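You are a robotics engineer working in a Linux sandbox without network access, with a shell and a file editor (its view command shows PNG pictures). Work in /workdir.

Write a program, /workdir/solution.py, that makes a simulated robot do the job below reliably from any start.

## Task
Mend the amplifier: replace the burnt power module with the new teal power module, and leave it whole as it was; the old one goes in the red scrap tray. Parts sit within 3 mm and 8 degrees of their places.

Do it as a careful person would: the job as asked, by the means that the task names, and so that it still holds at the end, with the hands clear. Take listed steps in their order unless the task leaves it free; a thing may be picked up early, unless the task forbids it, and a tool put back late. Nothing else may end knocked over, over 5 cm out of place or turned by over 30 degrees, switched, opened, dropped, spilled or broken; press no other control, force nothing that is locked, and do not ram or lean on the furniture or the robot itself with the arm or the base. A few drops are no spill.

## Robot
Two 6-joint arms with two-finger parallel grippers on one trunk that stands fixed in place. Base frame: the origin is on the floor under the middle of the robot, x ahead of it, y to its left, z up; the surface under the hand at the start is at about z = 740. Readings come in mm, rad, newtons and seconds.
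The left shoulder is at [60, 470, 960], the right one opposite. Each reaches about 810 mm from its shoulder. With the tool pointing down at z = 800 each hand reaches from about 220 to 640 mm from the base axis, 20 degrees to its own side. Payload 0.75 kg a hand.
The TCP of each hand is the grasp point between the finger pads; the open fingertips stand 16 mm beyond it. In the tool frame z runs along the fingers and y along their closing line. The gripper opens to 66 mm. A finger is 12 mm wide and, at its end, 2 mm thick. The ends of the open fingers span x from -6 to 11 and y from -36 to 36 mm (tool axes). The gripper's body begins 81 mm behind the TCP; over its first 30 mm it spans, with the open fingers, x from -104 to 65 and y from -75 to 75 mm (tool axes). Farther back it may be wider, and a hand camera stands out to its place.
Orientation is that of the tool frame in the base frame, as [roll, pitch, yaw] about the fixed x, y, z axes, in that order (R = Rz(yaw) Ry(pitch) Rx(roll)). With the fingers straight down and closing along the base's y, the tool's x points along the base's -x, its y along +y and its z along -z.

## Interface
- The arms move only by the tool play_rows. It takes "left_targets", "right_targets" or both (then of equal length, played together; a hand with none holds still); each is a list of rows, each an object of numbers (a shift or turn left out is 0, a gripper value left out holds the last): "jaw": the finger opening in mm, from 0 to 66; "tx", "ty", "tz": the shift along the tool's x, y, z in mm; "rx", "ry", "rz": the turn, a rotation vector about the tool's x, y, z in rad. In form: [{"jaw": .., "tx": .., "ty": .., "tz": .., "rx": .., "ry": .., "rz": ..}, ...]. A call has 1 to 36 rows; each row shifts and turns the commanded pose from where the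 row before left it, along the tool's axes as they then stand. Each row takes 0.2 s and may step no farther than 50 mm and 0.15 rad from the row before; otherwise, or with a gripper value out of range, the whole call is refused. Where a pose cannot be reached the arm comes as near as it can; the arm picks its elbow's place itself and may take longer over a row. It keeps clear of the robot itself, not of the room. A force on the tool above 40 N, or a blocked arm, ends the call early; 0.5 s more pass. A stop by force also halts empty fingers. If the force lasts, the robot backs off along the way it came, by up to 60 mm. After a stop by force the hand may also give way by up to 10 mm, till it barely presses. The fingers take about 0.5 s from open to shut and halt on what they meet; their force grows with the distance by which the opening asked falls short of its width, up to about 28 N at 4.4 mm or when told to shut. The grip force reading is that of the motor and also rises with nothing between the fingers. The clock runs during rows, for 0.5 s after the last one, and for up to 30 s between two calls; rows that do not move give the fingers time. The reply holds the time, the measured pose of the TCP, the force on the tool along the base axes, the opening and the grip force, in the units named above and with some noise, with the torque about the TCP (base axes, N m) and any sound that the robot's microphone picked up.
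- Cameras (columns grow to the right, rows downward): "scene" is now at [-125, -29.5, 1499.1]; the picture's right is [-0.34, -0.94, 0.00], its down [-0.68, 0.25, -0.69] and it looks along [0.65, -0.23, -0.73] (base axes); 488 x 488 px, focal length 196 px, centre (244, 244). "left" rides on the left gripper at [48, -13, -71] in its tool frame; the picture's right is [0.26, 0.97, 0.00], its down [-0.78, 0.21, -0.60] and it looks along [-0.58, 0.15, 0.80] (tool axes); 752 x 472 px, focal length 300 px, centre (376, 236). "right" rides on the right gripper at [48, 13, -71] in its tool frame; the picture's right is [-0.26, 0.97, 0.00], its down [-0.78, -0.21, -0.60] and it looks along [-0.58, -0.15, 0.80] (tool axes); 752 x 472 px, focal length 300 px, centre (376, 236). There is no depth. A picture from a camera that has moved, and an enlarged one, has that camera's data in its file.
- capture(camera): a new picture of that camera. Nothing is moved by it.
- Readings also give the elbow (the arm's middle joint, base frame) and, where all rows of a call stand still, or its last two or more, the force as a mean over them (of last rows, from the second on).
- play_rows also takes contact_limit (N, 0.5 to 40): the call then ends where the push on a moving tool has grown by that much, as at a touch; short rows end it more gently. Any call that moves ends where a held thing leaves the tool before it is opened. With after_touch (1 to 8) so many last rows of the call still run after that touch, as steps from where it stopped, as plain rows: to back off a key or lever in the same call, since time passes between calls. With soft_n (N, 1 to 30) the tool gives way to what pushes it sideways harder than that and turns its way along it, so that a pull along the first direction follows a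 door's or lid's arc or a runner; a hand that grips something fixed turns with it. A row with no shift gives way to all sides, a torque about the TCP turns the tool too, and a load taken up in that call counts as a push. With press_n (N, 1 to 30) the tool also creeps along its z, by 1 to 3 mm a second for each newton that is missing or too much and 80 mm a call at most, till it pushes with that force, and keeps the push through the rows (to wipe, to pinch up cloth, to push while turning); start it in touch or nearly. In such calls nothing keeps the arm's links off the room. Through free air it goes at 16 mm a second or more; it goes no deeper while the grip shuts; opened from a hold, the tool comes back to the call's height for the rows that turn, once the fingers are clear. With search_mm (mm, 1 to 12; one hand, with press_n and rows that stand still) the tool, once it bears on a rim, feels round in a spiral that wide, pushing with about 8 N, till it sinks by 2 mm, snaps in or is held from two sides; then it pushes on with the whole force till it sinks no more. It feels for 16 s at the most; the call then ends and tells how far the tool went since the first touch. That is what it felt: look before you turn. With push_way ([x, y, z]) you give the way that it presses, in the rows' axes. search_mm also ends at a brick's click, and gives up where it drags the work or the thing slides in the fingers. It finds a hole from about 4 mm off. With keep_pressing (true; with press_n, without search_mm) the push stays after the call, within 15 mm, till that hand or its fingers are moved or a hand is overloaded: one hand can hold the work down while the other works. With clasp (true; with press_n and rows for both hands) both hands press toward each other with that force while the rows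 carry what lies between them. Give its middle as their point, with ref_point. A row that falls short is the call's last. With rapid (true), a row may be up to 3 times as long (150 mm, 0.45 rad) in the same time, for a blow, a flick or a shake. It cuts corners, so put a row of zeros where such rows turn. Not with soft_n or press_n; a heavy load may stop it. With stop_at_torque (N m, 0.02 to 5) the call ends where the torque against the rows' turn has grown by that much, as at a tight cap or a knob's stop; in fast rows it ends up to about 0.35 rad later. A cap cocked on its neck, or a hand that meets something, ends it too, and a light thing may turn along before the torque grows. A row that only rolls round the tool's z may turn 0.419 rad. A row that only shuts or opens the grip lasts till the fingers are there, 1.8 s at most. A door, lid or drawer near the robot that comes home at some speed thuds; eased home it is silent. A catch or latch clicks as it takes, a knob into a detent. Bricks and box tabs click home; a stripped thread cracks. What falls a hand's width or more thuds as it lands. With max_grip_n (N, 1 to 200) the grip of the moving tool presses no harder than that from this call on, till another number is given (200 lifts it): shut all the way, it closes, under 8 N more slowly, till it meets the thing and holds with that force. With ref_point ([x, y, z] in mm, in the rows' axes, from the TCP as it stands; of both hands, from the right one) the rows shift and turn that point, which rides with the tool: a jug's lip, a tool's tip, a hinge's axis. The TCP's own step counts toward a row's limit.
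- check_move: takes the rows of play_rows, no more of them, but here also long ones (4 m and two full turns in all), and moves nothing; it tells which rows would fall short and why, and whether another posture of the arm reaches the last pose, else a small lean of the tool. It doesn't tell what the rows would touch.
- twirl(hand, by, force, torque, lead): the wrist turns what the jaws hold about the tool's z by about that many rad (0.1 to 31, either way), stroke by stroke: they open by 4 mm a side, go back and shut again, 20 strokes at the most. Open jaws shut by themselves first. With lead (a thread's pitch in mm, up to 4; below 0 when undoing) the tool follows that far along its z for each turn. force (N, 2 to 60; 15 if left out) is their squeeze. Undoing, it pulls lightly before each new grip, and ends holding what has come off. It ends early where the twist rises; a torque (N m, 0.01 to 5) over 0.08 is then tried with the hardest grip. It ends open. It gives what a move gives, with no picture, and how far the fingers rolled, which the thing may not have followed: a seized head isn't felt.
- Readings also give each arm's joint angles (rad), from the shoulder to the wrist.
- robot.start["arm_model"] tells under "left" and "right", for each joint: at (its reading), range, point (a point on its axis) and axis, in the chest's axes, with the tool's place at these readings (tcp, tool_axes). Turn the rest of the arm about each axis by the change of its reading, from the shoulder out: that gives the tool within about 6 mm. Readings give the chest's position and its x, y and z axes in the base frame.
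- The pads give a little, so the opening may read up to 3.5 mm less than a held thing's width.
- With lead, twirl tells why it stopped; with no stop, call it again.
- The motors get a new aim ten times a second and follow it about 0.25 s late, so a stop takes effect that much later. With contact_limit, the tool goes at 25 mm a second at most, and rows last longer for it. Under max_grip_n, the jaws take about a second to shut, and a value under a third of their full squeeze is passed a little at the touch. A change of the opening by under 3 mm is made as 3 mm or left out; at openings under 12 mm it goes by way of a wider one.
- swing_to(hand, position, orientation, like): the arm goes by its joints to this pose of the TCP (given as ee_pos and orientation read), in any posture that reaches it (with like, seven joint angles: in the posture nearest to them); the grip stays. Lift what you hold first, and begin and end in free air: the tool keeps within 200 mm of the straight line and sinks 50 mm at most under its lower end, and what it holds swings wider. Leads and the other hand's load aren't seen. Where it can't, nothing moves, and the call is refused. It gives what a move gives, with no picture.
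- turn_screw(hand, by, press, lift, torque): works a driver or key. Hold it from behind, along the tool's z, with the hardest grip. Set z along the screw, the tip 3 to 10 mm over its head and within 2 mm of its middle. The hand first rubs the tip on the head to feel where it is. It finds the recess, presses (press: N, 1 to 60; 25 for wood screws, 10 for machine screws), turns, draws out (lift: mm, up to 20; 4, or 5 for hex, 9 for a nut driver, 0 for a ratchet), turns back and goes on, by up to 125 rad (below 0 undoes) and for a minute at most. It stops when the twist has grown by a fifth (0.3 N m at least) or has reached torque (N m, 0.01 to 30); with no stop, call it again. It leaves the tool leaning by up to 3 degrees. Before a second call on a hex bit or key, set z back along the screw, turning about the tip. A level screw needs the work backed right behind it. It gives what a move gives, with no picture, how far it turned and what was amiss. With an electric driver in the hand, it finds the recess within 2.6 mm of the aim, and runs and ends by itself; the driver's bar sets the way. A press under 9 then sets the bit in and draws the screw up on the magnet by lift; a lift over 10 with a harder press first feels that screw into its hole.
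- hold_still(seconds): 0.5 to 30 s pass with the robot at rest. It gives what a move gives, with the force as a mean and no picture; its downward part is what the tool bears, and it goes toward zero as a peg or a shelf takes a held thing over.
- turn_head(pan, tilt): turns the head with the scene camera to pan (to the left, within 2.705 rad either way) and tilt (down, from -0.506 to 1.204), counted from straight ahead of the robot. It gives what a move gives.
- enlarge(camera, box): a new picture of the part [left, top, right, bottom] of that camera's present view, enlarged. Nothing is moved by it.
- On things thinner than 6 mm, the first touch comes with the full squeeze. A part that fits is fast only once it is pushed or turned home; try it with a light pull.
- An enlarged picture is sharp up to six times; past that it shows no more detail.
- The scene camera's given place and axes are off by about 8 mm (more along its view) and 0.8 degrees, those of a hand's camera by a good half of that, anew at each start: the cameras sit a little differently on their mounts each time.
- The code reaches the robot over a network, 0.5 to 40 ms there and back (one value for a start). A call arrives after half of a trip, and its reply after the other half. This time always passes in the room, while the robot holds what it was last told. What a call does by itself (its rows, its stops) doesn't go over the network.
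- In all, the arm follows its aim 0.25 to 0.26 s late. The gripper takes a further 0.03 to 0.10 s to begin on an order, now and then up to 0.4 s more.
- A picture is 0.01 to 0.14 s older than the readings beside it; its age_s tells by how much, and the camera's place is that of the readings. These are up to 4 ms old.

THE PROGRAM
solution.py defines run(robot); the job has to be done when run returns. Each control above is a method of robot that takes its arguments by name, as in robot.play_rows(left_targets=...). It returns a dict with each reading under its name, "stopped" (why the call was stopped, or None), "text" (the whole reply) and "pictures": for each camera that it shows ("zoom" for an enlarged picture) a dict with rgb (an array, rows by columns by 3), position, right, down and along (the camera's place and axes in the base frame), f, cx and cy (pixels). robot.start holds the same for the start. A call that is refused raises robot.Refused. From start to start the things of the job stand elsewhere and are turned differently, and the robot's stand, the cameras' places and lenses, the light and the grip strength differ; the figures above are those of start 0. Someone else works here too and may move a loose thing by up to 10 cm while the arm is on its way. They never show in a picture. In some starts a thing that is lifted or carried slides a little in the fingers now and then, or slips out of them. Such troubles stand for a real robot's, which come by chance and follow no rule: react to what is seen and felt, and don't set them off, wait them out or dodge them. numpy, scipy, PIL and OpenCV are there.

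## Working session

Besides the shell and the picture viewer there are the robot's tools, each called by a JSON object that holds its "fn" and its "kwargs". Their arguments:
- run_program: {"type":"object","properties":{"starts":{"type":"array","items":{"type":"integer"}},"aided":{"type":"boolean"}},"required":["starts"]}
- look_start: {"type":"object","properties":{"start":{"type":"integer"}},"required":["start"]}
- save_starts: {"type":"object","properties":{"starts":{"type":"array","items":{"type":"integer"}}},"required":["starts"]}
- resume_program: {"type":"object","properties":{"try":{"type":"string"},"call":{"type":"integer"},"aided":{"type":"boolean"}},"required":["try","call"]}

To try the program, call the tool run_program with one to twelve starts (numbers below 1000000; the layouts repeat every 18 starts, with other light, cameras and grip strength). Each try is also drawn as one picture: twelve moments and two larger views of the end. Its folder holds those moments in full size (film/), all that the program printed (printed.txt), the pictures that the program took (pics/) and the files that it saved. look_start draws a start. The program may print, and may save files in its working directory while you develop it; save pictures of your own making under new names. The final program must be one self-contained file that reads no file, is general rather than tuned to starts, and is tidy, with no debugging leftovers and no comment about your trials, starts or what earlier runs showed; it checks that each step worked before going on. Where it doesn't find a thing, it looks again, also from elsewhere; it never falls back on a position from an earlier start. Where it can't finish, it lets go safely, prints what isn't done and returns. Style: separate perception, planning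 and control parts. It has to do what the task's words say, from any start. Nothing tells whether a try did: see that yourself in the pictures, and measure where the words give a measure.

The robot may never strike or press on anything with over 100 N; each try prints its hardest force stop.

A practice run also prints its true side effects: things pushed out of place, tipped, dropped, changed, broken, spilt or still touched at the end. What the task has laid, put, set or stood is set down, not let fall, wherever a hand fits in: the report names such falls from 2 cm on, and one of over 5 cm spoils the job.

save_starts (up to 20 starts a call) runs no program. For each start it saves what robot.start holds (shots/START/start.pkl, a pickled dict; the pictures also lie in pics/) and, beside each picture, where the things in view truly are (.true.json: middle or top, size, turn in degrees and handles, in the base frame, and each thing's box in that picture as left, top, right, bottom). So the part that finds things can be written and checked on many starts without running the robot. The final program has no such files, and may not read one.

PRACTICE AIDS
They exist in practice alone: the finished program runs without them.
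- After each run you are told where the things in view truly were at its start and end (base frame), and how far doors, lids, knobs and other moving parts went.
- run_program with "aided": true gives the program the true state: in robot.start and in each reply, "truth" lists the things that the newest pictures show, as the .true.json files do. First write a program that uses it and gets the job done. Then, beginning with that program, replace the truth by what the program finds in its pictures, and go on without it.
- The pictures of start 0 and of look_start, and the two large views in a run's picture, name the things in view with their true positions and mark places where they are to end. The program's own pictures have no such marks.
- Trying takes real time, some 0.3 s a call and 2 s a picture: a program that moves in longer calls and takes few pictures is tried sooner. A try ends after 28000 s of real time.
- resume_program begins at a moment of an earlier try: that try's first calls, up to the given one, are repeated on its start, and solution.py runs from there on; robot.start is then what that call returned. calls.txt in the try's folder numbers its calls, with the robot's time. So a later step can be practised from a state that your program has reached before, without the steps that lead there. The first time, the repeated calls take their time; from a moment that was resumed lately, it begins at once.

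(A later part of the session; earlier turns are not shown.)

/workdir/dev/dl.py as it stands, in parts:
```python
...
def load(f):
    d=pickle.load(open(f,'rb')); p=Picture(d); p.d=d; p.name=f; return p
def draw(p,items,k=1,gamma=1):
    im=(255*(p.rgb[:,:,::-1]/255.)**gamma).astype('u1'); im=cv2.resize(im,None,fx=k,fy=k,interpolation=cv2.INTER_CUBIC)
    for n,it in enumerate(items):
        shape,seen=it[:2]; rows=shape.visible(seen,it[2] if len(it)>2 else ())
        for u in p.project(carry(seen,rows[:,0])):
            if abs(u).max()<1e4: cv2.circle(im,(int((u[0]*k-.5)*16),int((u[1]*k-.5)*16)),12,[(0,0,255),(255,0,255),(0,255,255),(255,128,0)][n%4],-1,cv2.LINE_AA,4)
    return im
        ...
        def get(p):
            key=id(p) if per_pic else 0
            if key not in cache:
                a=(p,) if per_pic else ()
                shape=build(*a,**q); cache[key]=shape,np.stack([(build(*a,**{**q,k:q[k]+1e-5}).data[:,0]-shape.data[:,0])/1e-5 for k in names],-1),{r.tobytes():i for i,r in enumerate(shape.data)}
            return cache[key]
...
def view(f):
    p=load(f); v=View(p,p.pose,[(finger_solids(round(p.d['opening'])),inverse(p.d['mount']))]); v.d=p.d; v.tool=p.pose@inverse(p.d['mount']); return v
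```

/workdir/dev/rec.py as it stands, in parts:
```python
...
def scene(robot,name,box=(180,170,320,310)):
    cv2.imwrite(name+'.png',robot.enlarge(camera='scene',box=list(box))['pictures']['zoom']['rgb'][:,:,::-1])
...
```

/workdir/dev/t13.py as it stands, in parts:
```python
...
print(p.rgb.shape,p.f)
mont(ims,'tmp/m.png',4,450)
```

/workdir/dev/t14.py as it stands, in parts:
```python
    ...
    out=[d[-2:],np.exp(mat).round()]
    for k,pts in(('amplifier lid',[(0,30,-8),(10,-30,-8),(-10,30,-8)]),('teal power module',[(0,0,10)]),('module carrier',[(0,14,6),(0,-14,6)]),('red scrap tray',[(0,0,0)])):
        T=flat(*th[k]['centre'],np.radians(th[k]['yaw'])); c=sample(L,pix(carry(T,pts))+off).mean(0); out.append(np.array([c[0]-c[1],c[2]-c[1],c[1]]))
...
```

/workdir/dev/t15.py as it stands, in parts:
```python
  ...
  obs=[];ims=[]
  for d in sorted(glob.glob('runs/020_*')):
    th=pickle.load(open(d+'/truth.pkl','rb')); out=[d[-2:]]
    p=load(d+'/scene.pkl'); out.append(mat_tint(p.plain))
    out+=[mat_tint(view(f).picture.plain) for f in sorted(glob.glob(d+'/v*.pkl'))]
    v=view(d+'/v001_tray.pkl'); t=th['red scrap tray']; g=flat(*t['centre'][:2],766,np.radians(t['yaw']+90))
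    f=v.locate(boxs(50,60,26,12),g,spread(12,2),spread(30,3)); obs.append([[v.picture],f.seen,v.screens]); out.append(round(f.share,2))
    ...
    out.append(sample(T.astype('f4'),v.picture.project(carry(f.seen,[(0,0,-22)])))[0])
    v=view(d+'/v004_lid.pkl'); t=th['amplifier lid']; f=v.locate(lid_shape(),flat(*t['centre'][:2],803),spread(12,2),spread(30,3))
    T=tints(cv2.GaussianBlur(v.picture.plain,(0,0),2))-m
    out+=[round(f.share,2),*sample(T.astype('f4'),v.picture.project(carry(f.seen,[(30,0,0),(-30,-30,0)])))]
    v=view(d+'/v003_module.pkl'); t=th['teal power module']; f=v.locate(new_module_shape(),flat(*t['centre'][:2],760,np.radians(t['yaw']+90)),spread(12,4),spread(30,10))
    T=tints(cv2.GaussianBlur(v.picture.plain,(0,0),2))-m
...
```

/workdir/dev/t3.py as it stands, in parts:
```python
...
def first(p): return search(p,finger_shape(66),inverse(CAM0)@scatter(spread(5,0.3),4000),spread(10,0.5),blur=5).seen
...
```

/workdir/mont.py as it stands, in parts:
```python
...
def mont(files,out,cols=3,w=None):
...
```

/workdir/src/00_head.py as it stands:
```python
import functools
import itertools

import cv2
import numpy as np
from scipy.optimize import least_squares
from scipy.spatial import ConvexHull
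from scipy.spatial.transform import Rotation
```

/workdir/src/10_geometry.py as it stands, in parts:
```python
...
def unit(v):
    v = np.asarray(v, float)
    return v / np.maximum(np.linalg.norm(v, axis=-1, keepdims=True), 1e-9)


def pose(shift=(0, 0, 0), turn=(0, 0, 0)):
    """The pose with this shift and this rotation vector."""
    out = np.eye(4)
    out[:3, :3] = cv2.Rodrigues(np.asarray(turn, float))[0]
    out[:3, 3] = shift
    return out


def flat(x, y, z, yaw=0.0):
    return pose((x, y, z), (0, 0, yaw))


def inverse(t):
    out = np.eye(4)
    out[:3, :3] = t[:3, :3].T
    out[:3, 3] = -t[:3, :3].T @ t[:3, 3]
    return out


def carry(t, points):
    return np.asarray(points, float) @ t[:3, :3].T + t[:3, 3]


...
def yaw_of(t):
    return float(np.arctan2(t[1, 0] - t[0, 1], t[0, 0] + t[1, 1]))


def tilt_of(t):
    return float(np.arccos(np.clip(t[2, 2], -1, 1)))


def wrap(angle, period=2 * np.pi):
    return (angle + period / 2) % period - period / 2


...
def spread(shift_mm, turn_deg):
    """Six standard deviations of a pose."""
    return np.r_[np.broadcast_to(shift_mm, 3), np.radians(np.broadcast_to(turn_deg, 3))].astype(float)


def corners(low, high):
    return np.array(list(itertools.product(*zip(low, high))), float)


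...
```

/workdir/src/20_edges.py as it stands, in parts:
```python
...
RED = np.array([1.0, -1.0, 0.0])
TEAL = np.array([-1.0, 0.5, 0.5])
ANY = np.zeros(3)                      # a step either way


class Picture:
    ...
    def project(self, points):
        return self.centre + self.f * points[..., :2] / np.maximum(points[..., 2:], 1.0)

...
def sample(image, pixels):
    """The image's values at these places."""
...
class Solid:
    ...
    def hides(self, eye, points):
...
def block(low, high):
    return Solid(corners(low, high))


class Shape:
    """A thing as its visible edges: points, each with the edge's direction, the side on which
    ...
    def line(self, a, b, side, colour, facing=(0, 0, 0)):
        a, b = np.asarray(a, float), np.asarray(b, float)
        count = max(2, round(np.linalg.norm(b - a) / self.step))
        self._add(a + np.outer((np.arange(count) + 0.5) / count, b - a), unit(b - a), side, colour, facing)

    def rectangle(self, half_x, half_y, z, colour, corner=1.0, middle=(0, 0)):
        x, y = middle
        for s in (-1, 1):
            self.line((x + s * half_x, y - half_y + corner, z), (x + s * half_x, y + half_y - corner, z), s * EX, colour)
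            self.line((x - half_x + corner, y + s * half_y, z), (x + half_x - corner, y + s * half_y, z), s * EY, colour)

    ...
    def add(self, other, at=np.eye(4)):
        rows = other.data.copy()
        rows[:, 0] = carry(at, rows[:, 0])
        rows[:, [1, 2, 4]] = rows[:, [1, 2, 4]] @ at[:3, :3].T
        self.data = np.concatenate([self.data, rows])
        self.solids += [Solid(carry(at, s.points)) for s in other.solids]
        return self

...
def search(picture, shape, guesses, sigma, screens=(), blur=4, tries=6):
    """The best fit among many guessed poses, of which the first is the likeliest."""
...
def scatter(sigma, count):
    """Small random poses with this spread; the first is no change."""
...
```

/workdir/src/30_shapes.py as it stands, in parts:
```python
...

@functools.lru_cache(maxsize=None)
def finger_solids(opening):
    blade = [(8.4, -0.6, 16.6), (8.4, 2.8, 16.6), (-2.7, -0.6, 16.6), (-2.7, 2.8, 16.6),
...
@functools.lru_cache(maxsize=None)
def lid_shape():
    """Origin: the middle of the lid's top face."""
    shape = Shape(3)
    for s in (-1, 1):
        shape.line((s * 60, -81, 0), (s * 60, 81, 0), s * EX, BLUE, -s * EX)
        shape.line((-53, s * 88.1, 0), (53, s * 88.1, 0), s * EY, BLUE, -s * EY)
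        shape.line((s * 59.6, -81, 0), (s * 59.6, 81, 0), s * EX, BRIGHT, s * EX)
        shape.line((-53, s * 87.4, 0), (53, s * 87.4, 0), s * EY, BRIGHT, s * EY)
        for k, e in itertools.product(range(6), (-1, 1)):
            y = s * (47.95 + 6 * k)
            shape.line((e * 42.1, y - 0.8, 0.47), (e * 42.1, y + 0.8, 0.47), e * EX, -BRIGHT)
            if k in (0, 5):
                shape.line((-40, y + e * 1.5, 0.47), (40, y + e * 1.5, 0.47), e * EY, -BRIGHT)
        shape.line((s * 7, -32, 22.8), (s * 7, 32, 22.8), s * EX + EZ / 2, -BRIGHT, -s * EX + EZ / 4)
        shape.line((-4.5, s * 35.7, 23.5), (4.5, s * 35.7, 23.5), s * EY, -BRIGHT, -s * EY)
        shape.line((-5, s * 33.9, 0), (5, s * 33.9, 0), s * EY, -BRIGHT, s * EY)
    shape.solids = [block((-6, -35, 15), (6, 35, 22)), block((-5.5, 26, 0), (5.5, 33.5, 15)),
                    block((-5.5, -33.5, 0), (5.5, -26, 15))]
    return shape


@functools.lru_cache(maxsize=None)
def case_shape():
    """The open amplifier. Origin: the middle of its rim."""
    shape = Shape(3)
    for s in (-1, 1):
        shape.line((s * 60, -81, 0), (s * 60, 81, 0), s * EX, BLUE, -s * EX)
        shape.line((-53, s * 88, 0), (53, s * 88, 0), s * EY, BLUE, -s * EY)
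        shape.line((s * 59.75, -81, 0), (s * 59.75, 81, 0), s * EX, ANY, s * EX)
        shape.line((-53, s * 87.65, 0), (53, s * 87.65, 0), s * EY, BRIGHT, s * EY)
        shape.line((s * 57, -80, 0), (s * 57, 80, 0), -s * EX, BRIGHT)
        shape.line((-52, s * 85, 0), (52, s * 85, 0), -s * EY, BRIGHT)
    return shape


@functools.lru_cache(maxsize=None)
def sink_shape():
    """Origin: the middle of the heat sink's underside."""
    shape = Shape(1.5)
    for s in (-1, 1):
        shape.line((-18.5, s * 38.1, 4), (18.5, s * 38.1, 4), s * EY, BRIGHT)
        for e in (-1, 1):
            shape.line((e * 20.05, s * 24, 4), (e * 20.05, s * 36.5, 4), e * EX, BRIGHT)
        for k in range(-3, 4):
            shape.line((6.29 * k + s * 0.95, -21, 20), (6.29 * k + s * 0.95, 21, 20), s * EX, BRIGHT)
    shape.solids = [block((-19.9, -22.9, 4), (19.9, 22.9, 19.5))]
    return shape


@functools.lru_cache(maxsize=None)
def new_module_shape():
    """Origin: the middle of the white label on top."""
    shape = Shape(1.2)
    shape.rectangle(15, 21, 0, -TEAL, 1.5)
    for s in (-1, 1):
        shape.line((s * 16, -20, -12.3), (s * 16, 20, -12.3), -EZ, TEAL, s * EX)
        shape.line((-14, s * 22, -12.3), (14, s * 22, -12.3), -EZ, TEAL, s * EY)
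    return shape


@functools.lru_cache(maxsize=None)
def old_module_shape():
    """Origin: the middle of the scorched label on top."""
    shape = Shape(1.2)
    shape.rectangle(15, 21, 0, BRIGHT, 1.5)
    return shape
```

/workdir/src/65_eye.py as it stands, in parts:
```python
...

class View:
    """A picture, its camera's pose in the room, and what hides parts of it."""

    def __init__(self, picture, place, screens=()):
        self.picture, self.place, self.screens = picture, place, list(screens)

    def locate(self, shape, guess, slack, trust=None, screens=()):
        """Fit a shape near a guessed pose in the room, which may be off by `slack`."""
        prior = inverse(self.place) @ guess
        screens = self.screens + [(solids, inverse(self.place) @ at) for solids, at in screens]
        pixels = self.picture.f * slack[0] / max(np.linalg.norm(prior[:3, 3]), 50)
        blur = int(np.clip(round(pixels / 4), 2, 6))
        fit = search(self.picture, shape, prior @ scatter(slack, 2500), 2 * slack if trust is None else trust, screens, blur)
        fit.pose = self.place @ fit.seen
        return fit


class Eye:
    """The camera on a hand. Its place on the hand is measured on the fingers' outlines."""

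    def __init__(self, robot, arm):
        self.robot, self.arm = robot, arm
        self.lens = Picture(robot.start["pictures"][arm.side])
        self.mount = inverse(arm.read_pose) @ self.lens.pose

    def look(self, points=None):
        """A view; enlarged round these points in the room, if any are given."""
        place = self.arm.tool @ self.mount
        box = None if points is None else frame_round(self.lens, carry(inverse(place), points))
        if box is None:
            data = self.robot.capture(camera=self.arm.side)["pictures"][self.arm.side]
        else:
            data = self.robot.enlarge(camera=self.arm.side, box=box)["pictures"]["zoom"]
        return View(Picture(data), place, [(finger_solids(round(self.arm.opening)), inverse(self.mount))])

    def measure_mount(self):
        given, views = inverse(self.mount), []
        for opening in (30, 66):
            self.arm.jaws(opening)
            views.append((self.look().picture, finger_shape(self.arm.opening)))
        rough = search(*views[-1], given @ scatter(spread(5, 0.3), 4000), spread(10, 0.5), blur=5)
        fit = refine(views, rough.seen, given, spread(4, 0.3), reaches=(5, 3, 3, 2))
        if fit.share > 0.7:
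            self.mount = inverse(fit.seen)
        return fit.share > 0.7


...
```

```bash
cd /workdir && python3 - <<'E'
s=open('src/20_edges.py').read()
s=s.replace("TEAL = np.array([-1.0, 0.5, 0.5])\n","TEAL = np.array([-1.0, 0.5, 0.5])\nGREY = np.array([1.5, -3.0, 1.5])\n")
open('src/20_edges.py','w').write(s)
s=open('src/30_shapes.py').read()
s+='''

def box_shape(half_x, half_y, height, corner, colour):
    """The outline of a box on the mat. Origin: the middle of its top."""
    shape = Shape(3)
    for s, (z, near) in itertools.product((-1, 1), ((0, -1), (-height, 1))):
        down = EZ * (z < 0)
        shape.line((s * half_x, corner - half_y, z), (s * half_x, half_y - corner, z), s * EX - down, colour, near * s * EX)
        shape.line((corner - half_x, s * half_y, z), (half_x - corner, s * half_y, z), s * EY - down, colour, near * s * EY)
    return shape
'''
s=s.replace("@functools.lru_cache(maxsize=None)\ndef lid_shape","def lid_shape").replace("@functools.lru_cache(maxsize=None)\ndef case_shape","def case_shape").replace("@functools.lru_cache(maxsize=None)\ndef sink_shape","def sink_shape").replace("@functools.lru_cache(maxsize=None)\ndef new_","def new_").replace("@functools.lru_cache(maxsize=None)\ndef old_","def old_").replace("\n\n\n\n","\n\n\n")
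open('src/30_shapes.py','w').write(s)
E
cat > src/35_things.py <<'E'


TABLE = 740.0


@dataclasses.dataclass(frozen=True, eq=False)
class Thing:
    """What a thing looks like and how it is handled. Its x runs across it, its y along it."""
    name: str
    shape: Shape
    boxes: tuple            # its body as (low, high) corners, the widest box first
    height: float           # of its origin above what it stands on
    tint: tuple             # log(red / green) and log(blue / green) less the mat's, and their spread
    topples: bool = False
    seat: tuple = None      # where its origin belongs in the case
    entry: float = 0.0      # how far above that it first meets its seat
    width: float = 0.0      # where the fingers take it
    grasp: float = 0.0      # the TCP's height above its origin there
    opening: float = 0.0    # of the fingers round it

    @functools.cached_property
    def solids(self):
        return [block(np.add(low, 0.6), np.subtract(high, 0.6)) for low, high in self.boxes]

    def bounds(self, at, margin=0.0):
        return carry(at, np.vstack([corners(np.subtract(low, margin), np.add(high, margin)) for low, high in self.boxes]))


MODULE = dict(boxes=(((-16, -22, -12.3), (16, 22, 0)), ((-4, -12, -20.3), (4, 12, -12))), height=20.3, topples=True,
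              seat=(0, -28, -27.4), entry=8, width=32, grasp=3, opening=50)
NEW = Thing("the new module", new_module_shape(), tint=(0.18, 0.15, 0.09), **MODULE)
OLD = Thing("the burnt module", old_module_shape(), tint=(0.42, -0.02, 0.16), **MODULE)
SINK = Thing("the heat sink", sink_shape(), (((-20, -38, 0), (20, 38, 4)), ((-20, -23, 0), (20, 23, 20))), 0,
             (0.18, 0.18, 0.1), seat=(0, -28, -27.6), entry=10, width=40, grasp=20, opening=56)
LID = Thing("the lid", lid_shape(), (((-60, -88, -8.4), (60, 88, 0)), ((-7, -36, 0), (7, 36, 24))), 8.4,
            (0.05, 0.32, 0.1), seat=(0, 0, 2.0), entry=6, width=14, grasp=20, opening=36)
CASE = Thing("the amplifier", case_shape(), (((-60, -88, -60), (60, 88, 0)), ((-73, -80, -50), (73, 80, -15))), 60, None)
TRAY = Thing("the scrap tray", box_shape(50, 60, 26, 12, RED), (((-50, -60, -26), (50, 60, 0)),), 26, (1.3, 0, 0.4))
CARRIER = Thing("the carrier", box_shape(28, 35, 12, 7, GREY), (((-28, -35, -12), (28, 35, 0)),), 12, (0.18, 0.18, 0.08))
E
sed -i 's/^import functools/import dataclasses\nimport functools/' src/00_head.py
cat > src/40_view.py <<'E'


# ---------------------------------------------------------------------------
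# Perception: finding things
# ---------------------------------------------------------------------------

CELL = 2.5                  # of top views
SURE = 0.7                  # the share of a model's edges that has to be seen


def tints(rgb):
    log = np.log(rgb + 8.0)
    return log[..., [0, 2]] - log[..., 1:2]


def mat_tint(picture):
    """The commonest tint of a picture's lighter parts."""
    green = picture.plain[..., 1]
    values = tints(picture.plain)[green > 0.6 * np.percentile(green, 80)]
    counts, reds, blues = np.histogram2d(*values.T, bins=60, range=[(-0.7, 0.5), (-0.9, 0.3)])
    red, blue = np.unravel_index(cv2.GaussianBlur(counts, (0, 0), 1).argmax(), counts.shape)
    return np.median(values[np.abs(values - (reds[red], blues[blue])).max(1) < 0.07], 0)


@functools.lru_cache(maxsize=None)
def outline_kernel(half_x, half_y, yaw):
    """Rewards the inside of a turned rectangle and punishes a band round it."""
    reach = int((np.hypot(half_x, half_y) + 12) / CELL)
    x, y = np.mgrid[-reach:reach + 1, -reach:reach + 1] * CELL
    out = np.maximum(abs(x * np.cos(yaw) + y * np.sin(yaw)) - half_x, abs(y * np.cos(yaw) - x * np.sin(yaw)) - half_y)
    inside, band = out < 0, (out > 1) & (out < 10)
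    return (inside / inside.sum() - band / band.sum()).astype(np.float32)


class View:
    """A picture, its camera's pose in the room, the mat's tint in it, and what hides parts of it."""

    def __init__(self, picture, place, mat, screens=()):
        self.picture, self.place, self.mat, self.screens = picture, place, mat, list(screens)

    def hide(self, thing, at):
        self.screens.append((thing.solids, inverse(self.place) @ at))

    def locate(self, thing, guess, slack, trust=None):
        """Fit a thing near a guessed pose in the room, which may be off by `slack`."""
        prior = inverse(self.place) @ guess
        pixels = self.picture.f * slack[0] / max(np.linalg.norm(prior[:3, 3]), 50)
        blur = int(np.clip(round(pixels / 4), 2, 6))
        trust = 2 * slack if trust is None else trust
        fit = search(self.picture, thing.shape, prior @ scatter(slack, 2500), trust, self.screens, blur)
        fit.pose = self.place @ fit.seen
        fit.sure = fit.share > SURE and fit.count > 0.2 * len(thing.shape.data)
        return fit

    def top_view(self, height, area):
        """A grid over an area of a level plane: its points, their tints, and which of them are in view."""
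        (x0, y0), (x1, y1) = area
        x, y = np.mgrid[x0:x1:CELL, y0:y1:CELL]
        points = np.stack([x, y, np.full_like(x, height)], -1)
        local = carry(inverse(self.place), points)
        pixels = self.picture.project(local)
        seen = self.picture.inside(pixels, 1) & (local[..., 2] > 10)
        for solids, at in self.screens:
            for solid in solids:
                seen &= ~solid.hides(inverse(at)[:3, 3], carry(inverse(at), local).reshape(-1, 3)).reshape(seen.shape)
        colours = sample(cv2.GaussianBlur(self.picture.plain, (0, 0), 0.8), pixels)
        return points, tints(colours) - self.mat, seen

    def candidates(self, thing, height, area, count):
        """Level poses at which the colours match the thing's outline, the likeliest first."""
        half = thing.boxes[0][1][:2]
        border = np.hypot(*half) + 10
        points, colours, seen = self.top_view(height, (np.subtract(area[0], border), np.add(area[1], border)))
        if thing.tint is None:
            like = np.linalg.norm(colours, axis=-1) > 0.15
        else:
            like = np.exp(-0.5 * (np.linalg.norm(colours - thing.tint[:2], axis=-1) / thing.tint[2]) ** 4)
        like = np.where(seen, like, 0.3).astype(np.float32)
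        yaws = np.radians(np.arange(-90, 90, 7.5))
        scores = np.array([cv2.filter2D(like, -1, outline_kernel(*half, yaw)) for yaw in yaws])
        best = scores.max(0) * np.all((points[..., :2] > area[0]) & (points[..., :2] < area[1]), -1)
        for _ in range(count):
            cell = np.unravel_index(best.argmax(), best.shape)
            if best[cell] < 0.25:
                return
            yield flat(*points[cell], yaws[scores[(slice(None), *cell)].argmax()])
            best[np.linalg.norm(points - points[cell], axis=-1) < 1.5 * min(half)] = 0

    def find(self, thing, area, height=None):
        """The thing's pose if it is seen in this area, standing on the table or at this height."""
        height = TABLE + thing.height if height is None else height
        searches = [(spread((5, 5, 4), (1.5, 1.5, 5)), spread((15, 15, 12), (3, 3, 15)))]
        if thing.topples:
            searches += [(spread(3, (15, 20, 10)), spread((10, 10, 6), 30))]
        fits = []
        for guess, (slack, trust) in itertools.product(self.candidates(thing, height, area, 4), searches):
            fits.append(self.locate(thing, guess, slack, trust))
            fits[-1].sure &= abs(fits[-1].pose[2, 3] - height) < 0.08 * np.linalg.norm(fits[-1].seen[:3, 3]) + 10
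            if fits[-1].sure and fits[-1].share > 0.9:
                break
        fits = [fit for fit in fits if fit.sure]
        return max(fits, key=lambda fit: fit.share) if fits else None
E
python3 - <<'E'
s=open('/workdir/src/65_eye.py').read()
i=s.index('class View'); j=s.index('class Eye'); s=s[:i]+s[j:]
open('/workdir/src/65_eye.py','w').write(s)
s=open('/workdir/dev/dl.py').read()
s=s.replace("v=View(p,p.pose,[(finger","v=View(p,p.pose,p.d.get('mat',None) if 'mat' in p.d else mat_tint(p),[(finger")
s+='''
def sview(f):
    p=load(f); return View(p,p.pose,mat_tint(p))
'''
open('/workdir/dev/dl.py','w').write(s)
E
cat > dev/t16.py <<'E'
from rec import *
import time
BENCH=((200,-620),(640,150))
def rep(f,t,z):
    if f is None: return 'NONE'
    return '%.2f(%3.0f %3.0f %3.0f|%3.0f t%2.0f)'%(f.share,*(f.pose[:3,3]-[*t['centre'][:2],z]),np.degrees(wrap(yaw_of(f.pose)-np.radians(t['yaw']+90),np.pi)),np.degrees(tilt_of(f.pose)))
K={LID:('amplifier lid',802),NEW:('teal power module',760),TRAY:('red scrap tray',766),CARRIER:('module carrier',752)}
for d in sorted(glob.glob('runs/020_*')):
    th=pickle.load(open(d+'/truth.pkl','rb')); t0=time.time()
    v=sview(d+'/scene.pkl'); print(d[-2:],*[rep(v.find(T,BENCH,z),th[k],z) for T,(k,z) in K.items()],end=' | ')
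    for f,T in (('v004_lid',LID),('v002_module',NEW),('v003_module',NEW),('v001_tray',TRAY)):
        k,z=K[T]; c=np.array(th[k]['centre'][:2]); print(rep(view(f'{d}/{f}.pkl').find(T,(c-120,c+120),z),th[k],z),end=' ')
    print('%.1fs'%(time.time()-t0))
E
PYTHONPATH=$PYTHONPATH:dev python3 dev/t16.py
```

```text
19 1.00(  4  -1  -4|  1 t 1) 0.82( 10  -2  -7|  1 t 1) 1.00( 34 -12 -29|  1 t 0) 1.00( 20  -9 -20|  2 t 3) | 0.99( -8  -7  -7|  2 t 3) 0.96( -6  -7  -2|  2 t 1) 0.98( -6  -7  -1|  2 t 3) 1.00( -7  -2  -2|  3 t 3) 2.5s
20 1.00(  6  14  -2|  1 t 1) 0.74(  5  16   1|  1 t 2) 0.97( 34   3 -32|  1 t 2) 1.00( 30   4 -29| -0 t 7) | 0.99( -2  -3   1| -4 t 5) 0.85( -8   2   2| -4 t 5) 1.00( -7   2   2| -4 t 4) 0.93( -6  10  -3| -3 t 2) 3.3s
21 0.99(-22  -3 -12|  1 t 2) NONE 0.85(  1 -11 -34|  1 t 4) 1.00(  0 -13 -33|  1 t10) | 0.81( -6  -9  -7|  5 t 2) 0.88(  2 -11  -1|  4 t 3) 0.99(  2 -11  -2|  4 t 3) 0.98( -2  -6 -12|  5 t 5) 2.7s
24 0.98( -1  -3  13| -0 t 1) NONE 1.00( 26 -20 -17| -0 t 1) 1.00( 24 -17 -20| -2 t 6) | 0.99(  0   7   2|  2 t 2) 0.93(  3   4   1|  3 t 1) 1.00(  3   4   1|  2 t 2) 1.00(  4   1  -1|  2 t 2) 2.4s
25 0.97(  3  -7  -2| -0 t 0) NONE 1.00( 31 -22 -36|  0 t 1) 1.00( 18 -13 -21| -1 t 9) | 1.00(  1  -1  -2|  1 t 2) 0.84(  8  -1  -1|  0 t28) 0.91(  8  -1  -1|  0 t28) 1.00(  3   1  -9|  1 t 4) 3.2s
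26 0.99( -2   3  13|  1 t 0) 0.83(  7  -2   2|  0 t 2) 1.00( 34 -15 -24|  1 t 1) 1.00( 25 -10 -18| -1 t 7) | 0.99(  3  -2  -5|  1 t 3) 0.84(  3  -6   0|  2 t 2) 1.00(  3  -6  -0|  2 t 2) 1.00(  5  -1  -9|  2 t 3) 3.1s
27 1.00( 12  -1  11| -0 t 1) 0.75( 13  -1   6|  0 t 2) 1.00( 37 -13 -22| -0 t 1) 1.00( 35 -10 -23| -1 t 7) | 0.99( -1  10   4|  2 t 3) 1.00(  5   3   1|  2 t 2) 1.00(  5   3   1|  2 t 2) 1.00(  4   7  -5|  2 t 2) 2.5s
28 0.99(  7  -4   6|  0 t 0) 0.76( 13  -6  -2|  2 t 2) 1.00( 34 -18 -25|  1 t 1) 1.00( 33 -16 -26| -1 t 7) | 0.99( -2   3  -2|  3 t 2) 0.86(  3   1   0|  2 t 4) 1.00(  3   1   0|  2 t 2) 1.00(  5   3  -6|  3 t 0) 3.3s
31 1.00( -5  -5   3| -0 t 0) 0.88(  2  -4  -4|  3 t12) 1.00( 21 -18 -24|  0 t 1) 0.98( 20 -15 -26| -1 t 6) | 1.00( -2  -3  -3|  2 t 2) 0.94(  3  -3   2|  2 t12) 1.00(  3  -3   2|  2 t13) 1.00( -1  -0  -9|  2 t 3) 2.4s
33 1.00(-11   9   6|  0 t 1) NONE 1.00( 19  -5 -27|  1 t 1) 1.00( 16  -3 -24| -0 t 8) | 0.99( 10  -5  -1| -4 t 1) 0.88(  3  -2   1| -4 t 0) 1.00(  3  -2   0| -4 t 1) 1.00(  5   1  -7| -4 t 1) 3.0s
34 0.97( -8   4  -2| -0 t 1) 0.79(-10   4  -1|  0 t 1) 1.00( 20 -11 -40|  0 t 0) 1.00( 11  -6 -30| -1 t 8) | 0.77(  3  25   2| -7 t 2) 0.98( -6   9   5| -4 t 5) 0.96( -6   9   4| -4 t 5) 1.00( -2  16  -4| -4 t 2) 2.7s
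35 1.00( -0   7  -7|  0 t 0) 0.84(  1   7  -7|  0 t 1) 1.00( -0  11  -4| -0 t 5) 1.00( 22  -2 -31|  0 t 9) | 1.00( 10  -7  -8| -1 t 4) 0.99(  9  -5  -3| -0 t 2) 1.00(  9  -5  -2| -0 t 4) 1.00(  7  -3 -13| -1 t 4) 2.5s
```

```bash
cd /workdir && cat > dev/t17.py <<'E'
from rec import *
BENCH=((200,-620),(640,150)); ims=[]
for d in sorted(glob.glob('runs/020_*')):
    th=pickle.load(open(d+'/truth.pkl','rb')); v=sview(d+'/scene.pkl'); out=[]
    for g in v.candidates(NEW,760,BENCH,4):
        f=v.locate(NEW,g,spread((5,5,4),(1.5,1.5,5)),spread((15,15,12),(3,3,15))); out.append('%3.0f:%.2f'%(np.linalg.norm(g[:2,3]-th['teal power module']['centre'][:2]),f.share))
    print(d[-2:],*out)
    if d[-2:] in('21','25'):
        its=[(T.shape,v.find(T,BENCH).seen) for T in (TRAY,CARRIER)]; im=draw(v.picture,its,5); c=(v.picture.project(np.mean([s[:3,3] for _,s in its],0))*5).astype(int); ims.append(im[c[1]-330:c[1]+300,c[0]-400:c[0]+350])
mont(ims,'tmp/m.png',2,750)
E
PYTHONPATH=$PYTHONPATH:dev python3 dev/t17.py
```

```text
19   4:0.82 133:0.41 160:0.35 161:0.19
20  17:0.74 101:0.22 110:0.17  89:0.13
21  91:0.37 120:0.26 129:0.51 256:0.32
24  13:0.53 185:0.39 103:0.19 111:0.10
25 232:0.43  65:0.17  44:0.25  79:0.13
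26  11:0.83 313:0.42  85:0.15  53:0.22
27  17:0.75 279:0.42 335:0.31 328:0.34
28  15:0.76 162:0.20 173:0.21 151:0.16
31   4:0.73 274:0.48  58:0.39  77:0.27
33   9:0.60 180:0.28 156:0.31  76:0.21
34  11:0.79 207:0.17 162:0.36 205:0.13
35   9:0.84 123:0.17  89:0.16 210:0.29
```

View /workdir/tmp/m.png

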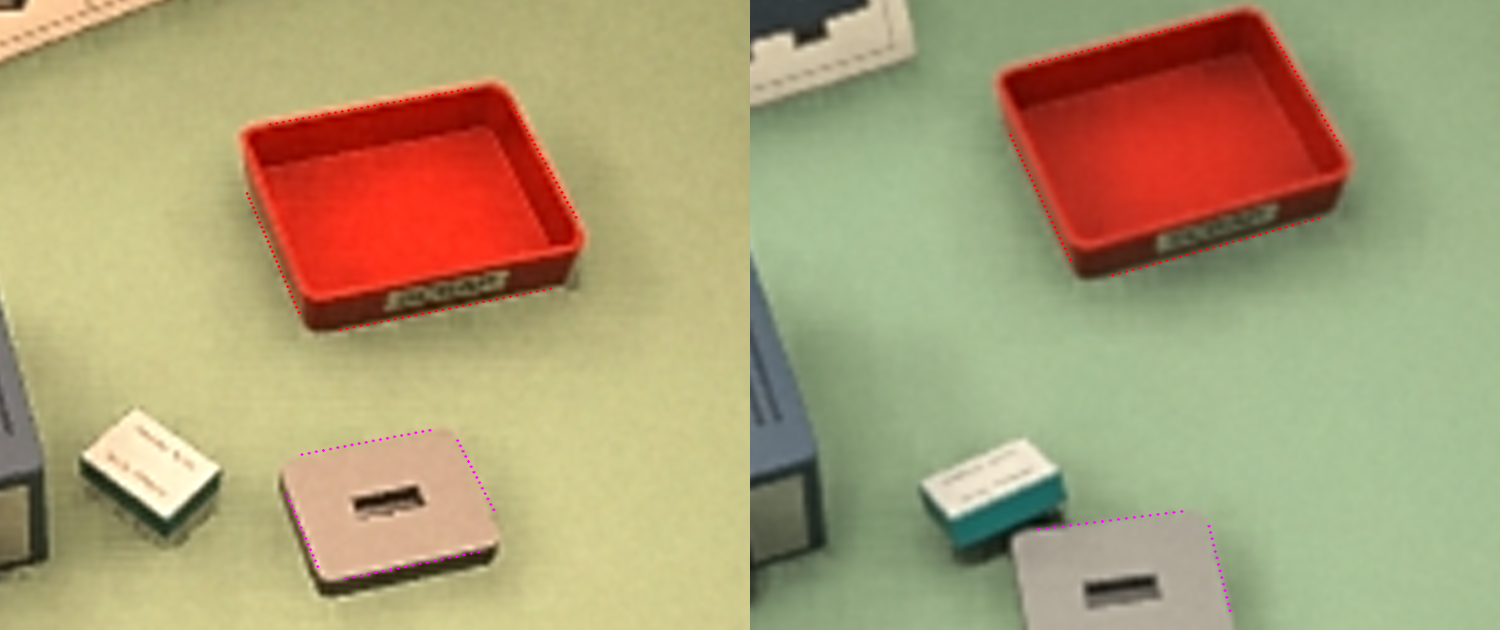

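```bash
cd /workdir && python3 - <<'E'
s=open('src/30_shapes.py').read()
i=s.index('def box_shape'); s=s[:i]+'''def tray_shape():
    """The tray's outline on the mat. Origin: the middle of its rim."""
    shape = Shape(3)
    for s, (z, near) in itertools.product((-1, 1), ((0, -1), (-25, 1))):
        down = EZ * (z < 0)
        shape.line((s * 50, -48, z), (s * 50, 48, z), s * EX - down, RED, near * s * EX)
        shape.line((-38, s * 60, z), (38, s * 60, z), s * EY - down, RED, near * s * EY)
    return shape


def carrier_shape():
    """Origin: the middle of its top."""
    shape = Shape(3)
    shape.rectangle(28, 35, 0, GREY, 7)
    return shape
'''
open('src/30_shapes.py','w').write(s)
s=open('src/35_things.py').read()
s=s.replace("box_shape(50, 60, 26, 12, RED)","tray_shape()").replace("box_shape(28, 35, 12, 7, GREY)","carrier_shape()")
s=s.replace("tint: tuple             # log(red / green) and log(blue / green) less the mat's, and their spread","tints: tuple            # log(red / green) and log(blue / green) less the mat's, and their spread")
s=s.replace("tint=(0.18, 0.15, 0.09)","tints=(PALE, (-0.8, 0.15, 0.4))").replace("tint=(0.42, -0.02, 0.16)","tints=((0.42, -0.02, 0.2), PALE)").replace("(0.18, 0.18, 0.1),","(PALE,),").replace("(0.05, 0.32, 0.1),","((0.05, 0.32, 0.1),),").replace("60, None)","60, ())").replace("(1.3, 0, 0.4))","((1.3, 0, 0.4),))").replace("(0.18, 0.18, 0.08))","(PALE,))")
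s=s.replace("TABLE = 740.0\n","TABLE = 740.0\nPALE = (0.18, 0.17, 0.09)       # the tint of white and grey things\n")
open('src/35_things.py','w').write(s)
s=open('src/40_view.py').read()
s=s.replace("        return points, tints(colours) - self.mat, seen","        glaring = (colours[..., :1] > 245) & (colours[..., 1:2] > 200)\n        return points, np.where(glaring, PALE[:2], tints(colours) - self.mat), seen")
s=s.replace('''        if thing.tint is None:
            like = np.linalg.norm(colours, axis=-1) > 0.15
        else:
            like = np.exp(-0.5 * (np.linalg.norm(colours - thing.tint[:2], axis=-1) / thing.tint[2]) ** 4)
''','''        likes = [np.exp(-0.5 * (np.linalg.norm(colours - tint[:2], axis=-1) / tint[2]) ** 4) for tint in thing.tints]
        like = np.max(likes, 0) if likes else np.linalg.norm(colours, axis=-1) > 0.15
''')
i=s.index('    def find(')
s=s[:i]+'''    def sightings(self, thing, area, height=None):
        """Fits of the thing in this area, standing on the table or at this height, the best first."""
        height = TABLE + thing.height if height is None else height
        searches = [(spread((5, 5, 4), (1.5, 1.5, 5)), spread((15, 15, 12), (3, 3, 15)))]
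        if thing.topples:
            searches += [(spread(3, (15, 20, 10)), spread((10, 10, 6), 30))]
        fits = []
        for guess in self.candidates(thing, height, area, 5):
            fit = max((self.locate(thing, guess, *how) for how in searches), key=lambda fit: fit.share)
            if abs(fit.pose[2, 3] - height) < 0.08 * np.linalg.norm(fit.seen[:3, 3]) + 10:
                fits.append(fit)
                if fit.sure and fit.share > 0.9:
                    break
        return sorted(fits, key=lambda fit: -fit.share * (1 + fit.sure))

    def find(self, thing, area, height=None):
        fits = self.sightings(thing, area, height)
        return fits[0] if fits and fits[0].sure else None
'''
open('src/40_view.py','w').write(s)
E
cat > dev/t17.py <<'E'
from rec import *
BENCH=((200,-620),(640,150)); ims=[]
for d in sorted(glob.glob('runs/020_*')):
    th=pickle.load(open(d+'/truth.pkl','rb')); v=sview(d+'/scene.pkl'); out=[]
    for T,k in ((NEW,'teal power module'),(CARRIER,'module carrier'),(LID,'amplifier lid')):
      for f in v.sightings(T,BENCH,802 if T is LID else None): out.append('%3.0f:%.2f'%(np.linalg.norm(f.pose[:2,3]-th[k]['centre'][:2]),f.share))
      out.append('|')
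    for n in ('v002_module','v004_lid','v005_survey'):
      v=view(f'{d}/{n}.pkl')
      for T,k in ((NEW,'teal power module'),(CARRIER,'module carrier')):
        f=v.find(T,BENCH); out.append('   -    ' if f is None else '%3.0f:%.2f'%(np.linalg.norm(f.pose[:2,3]-th[k]['centre'][:2]),f.share))
    print(d[-2:],*out)
E
PYTHONPATH=$PYTHONPATH:dev python3 dev/t17.py
```

```text
19   8:0.82 132:0.41 165:0.36 168:0.22 174:0.19 |   9:1.00 |   4:1.00 |   9:0.95    -       7:0.84 242:1.00    -      16:1.00
20  18:0.75 157:0.46 188:0.32 102:0.22 111:0.17 |  16:1.00 |  15:1.00 |   8:0.85  13:1.00  15:0.85    -      22:0.79  26:1.00
21  28:0.56 123:0.54  88:0.41 260:0.35 120:0.32 |  21:1.00 |  22:0.99 |  12:0.88   7:0.88  15:0.81 215:0.89    -      23:1.00
24 147:0.56   9:0.53 183:0.36 107:0.19 124:0.15 |   6:1.00 |   4:0.98 |   5:0.93   5:1.00  10:0.94    -      12:0.81  13:1.00
25   9:0.67 298:0.57 231:0.45  65:0.20  83:0.17 |   8:1.00 |   8:0.97 |   8:0.84   5:1.00  10:0.84    -      14:0.77  10:1.00
26   2:0.83 311:0.48  50:0.29  44:0.23  86:0.19 |   3:1.00 |   4:0.99 |   6:0.84   6:0.99    -        -        -      17:1.00
27  15:0.75 277:0.43 353:0.41 316:0.30 128:0.20 |  15:1.00 |  12:1.00 |   6:1.00   4:1.00    -        -      15:0.97  14:1.00
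28  11:0.76 121:0.52 158:0.48 174:0.22 160:0.21 |  11:1.00 |   8:0.99 |   3:0.86   5:0.92   7:0.78    -        -       8:1.00
31   5:0.88 188:0.72 160:0.63  60:0.39  82:0.39 |   6:0.95 |   7:1.00 |   4:0.94   8:0.98   7:0.98    -       7:0.93  10:0.98
33  11:0.60 155:0.59 174:0.34  72:0.22  96:0.20 |   8:1.00 |  14:1.00 |   3:0.88   2:1.00   2:0.89    -        -      10:1.00
34  11:0.79 181:0.47 227:0.20 207:0.17 204:0.13 |   9:1.00 |   9:0.97 |  11:0.99    -      13:0.93    -      21:0.84  32:1.00
35   7:0.84  87:0.42 109:0.35 209:0.30 123:0.21 |   9:0.98 |   7:1.00 |  10:0.99   9:0.90  12:0.99    -      31:0.98  30:1.00
```

```bash
cd /workdir && cat > src/00_head.py <<'E'
"""Mends the amplifier: lid and heat sink off, burnt module into the scrap tray, new module in,
heat sink and lid back on. The right hand does the work; the left holds the case down."""
import dataclasses
import functools
import itertools

import cv2
import numpy as np
from scipy.optimize import least_squares
from scipy.spatial import ConvexHull
from scipy.spatial.transform import Rotation


E
cat > src/35_things.py <<'E'


TABLE = 740.0
PALE = (0.18, 0.17, 0.09)       # the tint of white and grey things


@dataclasses.dataclass(frozen=True, eq=False)
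class Thing:
    """What a thing looks like and how it is handled. Its x runs across it, its y along it."""
    name: str
    shape: Shape
    half: tuple             # of its outline from above
    height: float           # of its origin above what it stands on
    boxes: tuple            # its body, as (low, high) corners
    tints: tuple = ()       # log(red / green) and log(blue / green) less the mat's, and their spread
    topples: bool = False
    seat: tuple = None      # where its origin belongs in the case
    entry: float = 0.0      # how far above that it first meets its seat
    widths: tuple = ()      # where fingers can take it: across, and perhaps along
    grasp: float = 0.0      # the TCP's height above its origin then

    @functools.cached_property
    def solids(self):
        return [block(np.add(low, 0.6), np.subtract(high, 0.6)) for low, high in self.boxes]

    @functools.cached_property
    def corners(self):
        return np.vstack([corners(*box) for box in self.boxes])

    def seated(self, case, above=0.0):
        return case @ flat(*np.add(self.seat, EZ * above))


def open_box(half_x, half_y, depth, wall, floor):
    low, high = np.array([-half_x, -half_y, -depth]), np.array([half_x, half_y, 0])
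    return ((low, (half_x, half_y, floor - depth)), (low, (wall - half_x, half_y, 0)), (low, (half_x, wall - half_y, 0)),
            ((half_x - wall, -half_y, -depth), high), ((-half_x, half_y - wall, -depth), high))


MODULE = dict(half=(16, 22), height=20.3, boxes=(((-16, -22, -12.3), (16, 22, 0)), ((-4, -12, -20.3), (4, 12, -12))),
              topples=True, seat=(0, -28, -27.4), entry=8, widths=(32, 44), grasp=3)
NEW = Thing("the new module", new_module_shape(), tints=(PALE, (-0.8, 0.15, 0.4)), **MODULE)
OLD = Thing("the burnt module", old_module_shape(), tints=(PALE, (0.42, -0.02, 0.2)), **MODULE)
SINK = Thing("the heat sink", sink_shape(), (20, 38), 0, (((-20, -38, 0), (20, 38, 4)), ((-20, -23, 0), (20, 23, 20))),
             (PALE,), seat=(0, -28, -27.6), entry=10, widths=(40,), grasp=20)
LID = Thing("the lid", lid_shape(), (60, 88), 8.4, (((-60, -88, -8.4), (60, 88, 0)), ((-7, -36, 0), (7, 36, 24))),
            ((0.05, 0.32, 0.1),), seat=(0, 0, 2.0), entry=6, widths=(14,), grasp=20)
CASE = Thing("the amplifier", case_shape(), (60, 88), 60, (
    *open_box(60, 88, 60, 3, 10), ((-42, 30, -50), (42, 77, -19)), ((-73, -80, -45), (-60, 80, -15))))
TRAY = Thing("the scrap tray", tray_shape(), (50, 60), 26, open_box(50, 60, 26, 5, 4), ((1.3, 0, 0.4),))
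CARRIER = Thing("the carrier", carrier_shape(), (28, 35), 12, (((-28, -35, -12), (28, 35, 0)),), (PALE,))
E
python3 - <<'E'
s=open('/workdir/src/40_view.py').read()
s=s.replace("        half = thing.boxes[0][1][:2]\n        border = np.hypot(*half) + 10","        border = np.hypot(*thing.half) + 10").replace("outline_kernel(*half, yaw)","outline_kernel(*thing.half, yaw)").replace("1.5 * min(half)","1.5 * min(thing.half)")
s+='''
    def bare_mat(self, area):
        """A grid over the table, and for each point how far the mat round it is seen to be bare."""
        points, colours, seen = self.top_view(TABLE, area)
        bare = seen & (np.linalg.norm(cv2.medianBlur(colours.astype(np.float32), 3), axis=-1) < 0.13)
        return points, cv2.distanceTransform(np.pad(bare, 1).astype(np.uint8), cv2.DIST_L2, 5)[1:-1, 1:-1] * CELL

    def backdrop(self, area):
        """The two ends of the foot of a large pale thing that stands behind the work, if there is one."""
        points, colours, seen = self.top_view(TABLE, area)
        pale = seen & (np.linalg.norm(colours - PAPER[:2], axis=-1) < PAPER[2])
        _, labels, stats, _ = cv2.connectedComponentsWithStats(pale.astype(np.uint8))
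        far = [k for k in np.unique(labels[-12:]) if k and stats[k, cv2.CC_STAT_WIDTH] * CELL > 120]
        if not far:
            return None
        cells = points[np.isin(labels, far)][:, :2]
        hull = ConvexHull(cells)
        ends = cells[hull.simplices[hull.equations[:, 0] < -0.8]]
        lengths = np.linalg.norm(ends[:, 0] - ends[:, 1], axis=1)
        if not len(ends) or lengths.max() < 60:
            return None
        first, last = sorted(ends[lengths.argmax()], key=lambda end: end[1])
        along = unit(last - first)
        front = cells[(cells - first) @ (along[1], -along[0]) < 25]
        return first + along * ((front - first) @ along).min(), first + along * ((front - first) @ along).max()
'''
s=s.replace("SURE = 0.7 ","PAPER = (0.2, 0.12, 0.11)   # its tint\nSURE = 0.7 ")
open('/workdir/src/40_view.py','w').write(s)
E
cat > dev/t18.py <<'E'
from rec import *
A=((180,-660),(760,180)); ims=[]
for d in sorted(glob.glob('runs/020_*')):
    th=pickle.load(open(d+'/truth.pkl','rb')); v=sview(d+'/scene.pkl')
    pts,room=v.bare_mat(A); e=v.backdrop(A); _,c,_=v.top_view(TABLE,A)
    im=np.zeros(room.shape+(3,),'u1'); im[...,1]=np.clip(room*4+60*(room>0),0,255); im[...,2]=200*(np.linalg.norm(c-PAPER[:2],axis=-1)<PAPER[2])
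    if e is not None: cv2.line(im,*[tuple(((p-A[0])/CELL).astype(int)[::-1].tolist()) for p in e],(255,255,0),2)
    if 'leaflet' in th:
        t=th['leaflet']; print(d[-2:],np.round(e),carry(flat(*t['centre'],np.radians(t['yaw'])),[(210,-96,0),(-210,-96,0)])[:,:2].round().ravel()) if e is None else print(d[-2:],np.round(e).ravel(),carry(flat(*t['centre'],np.radians(t['yaw'])),[(210,-96,0),(-210,-96,0)])[:,:2].round().ravel())
    ims.append(im[::-1,::-1].copy())
mont(ims,'tmp/m.png',4,336)
E
PYTHONPATH=$PYTHONPATH:dev python3 dev/t18.py
```

```text
19 [ 180. -658.  180.  178.] [ 635. -259.  657.  161.]
20 [ 180. -648.  180.  178.] [ 555. -308.  563.  112.]
21 [ 180. -655.  180.  178.] [ 712. -341.  603.   65.]
24 [ 180. -650.  180.  178.] [ 574. -261.  683.  145.]
25 [ 180. -658.  180.  178.] [ 561. -220.  539.  200.]
26 [ 180. -650.  180.  178.] [ 581. -147.  486.  262.]
27 [ 180. -658.  180.  178.] [ 461. -149.  577.  254.]
31 [ 180. -648.  180.  178.] [ 632. -314.  690.  102.]
33 [ 180. -650.  180.  178.] [ 598. -206.  540.  210.]
34 [ 180. -652.  180.  178.] [ 527. -304.  615.  106.]
35 [ 180. -645.  180.  178.] [ 715. -165.  578.  232.]
```

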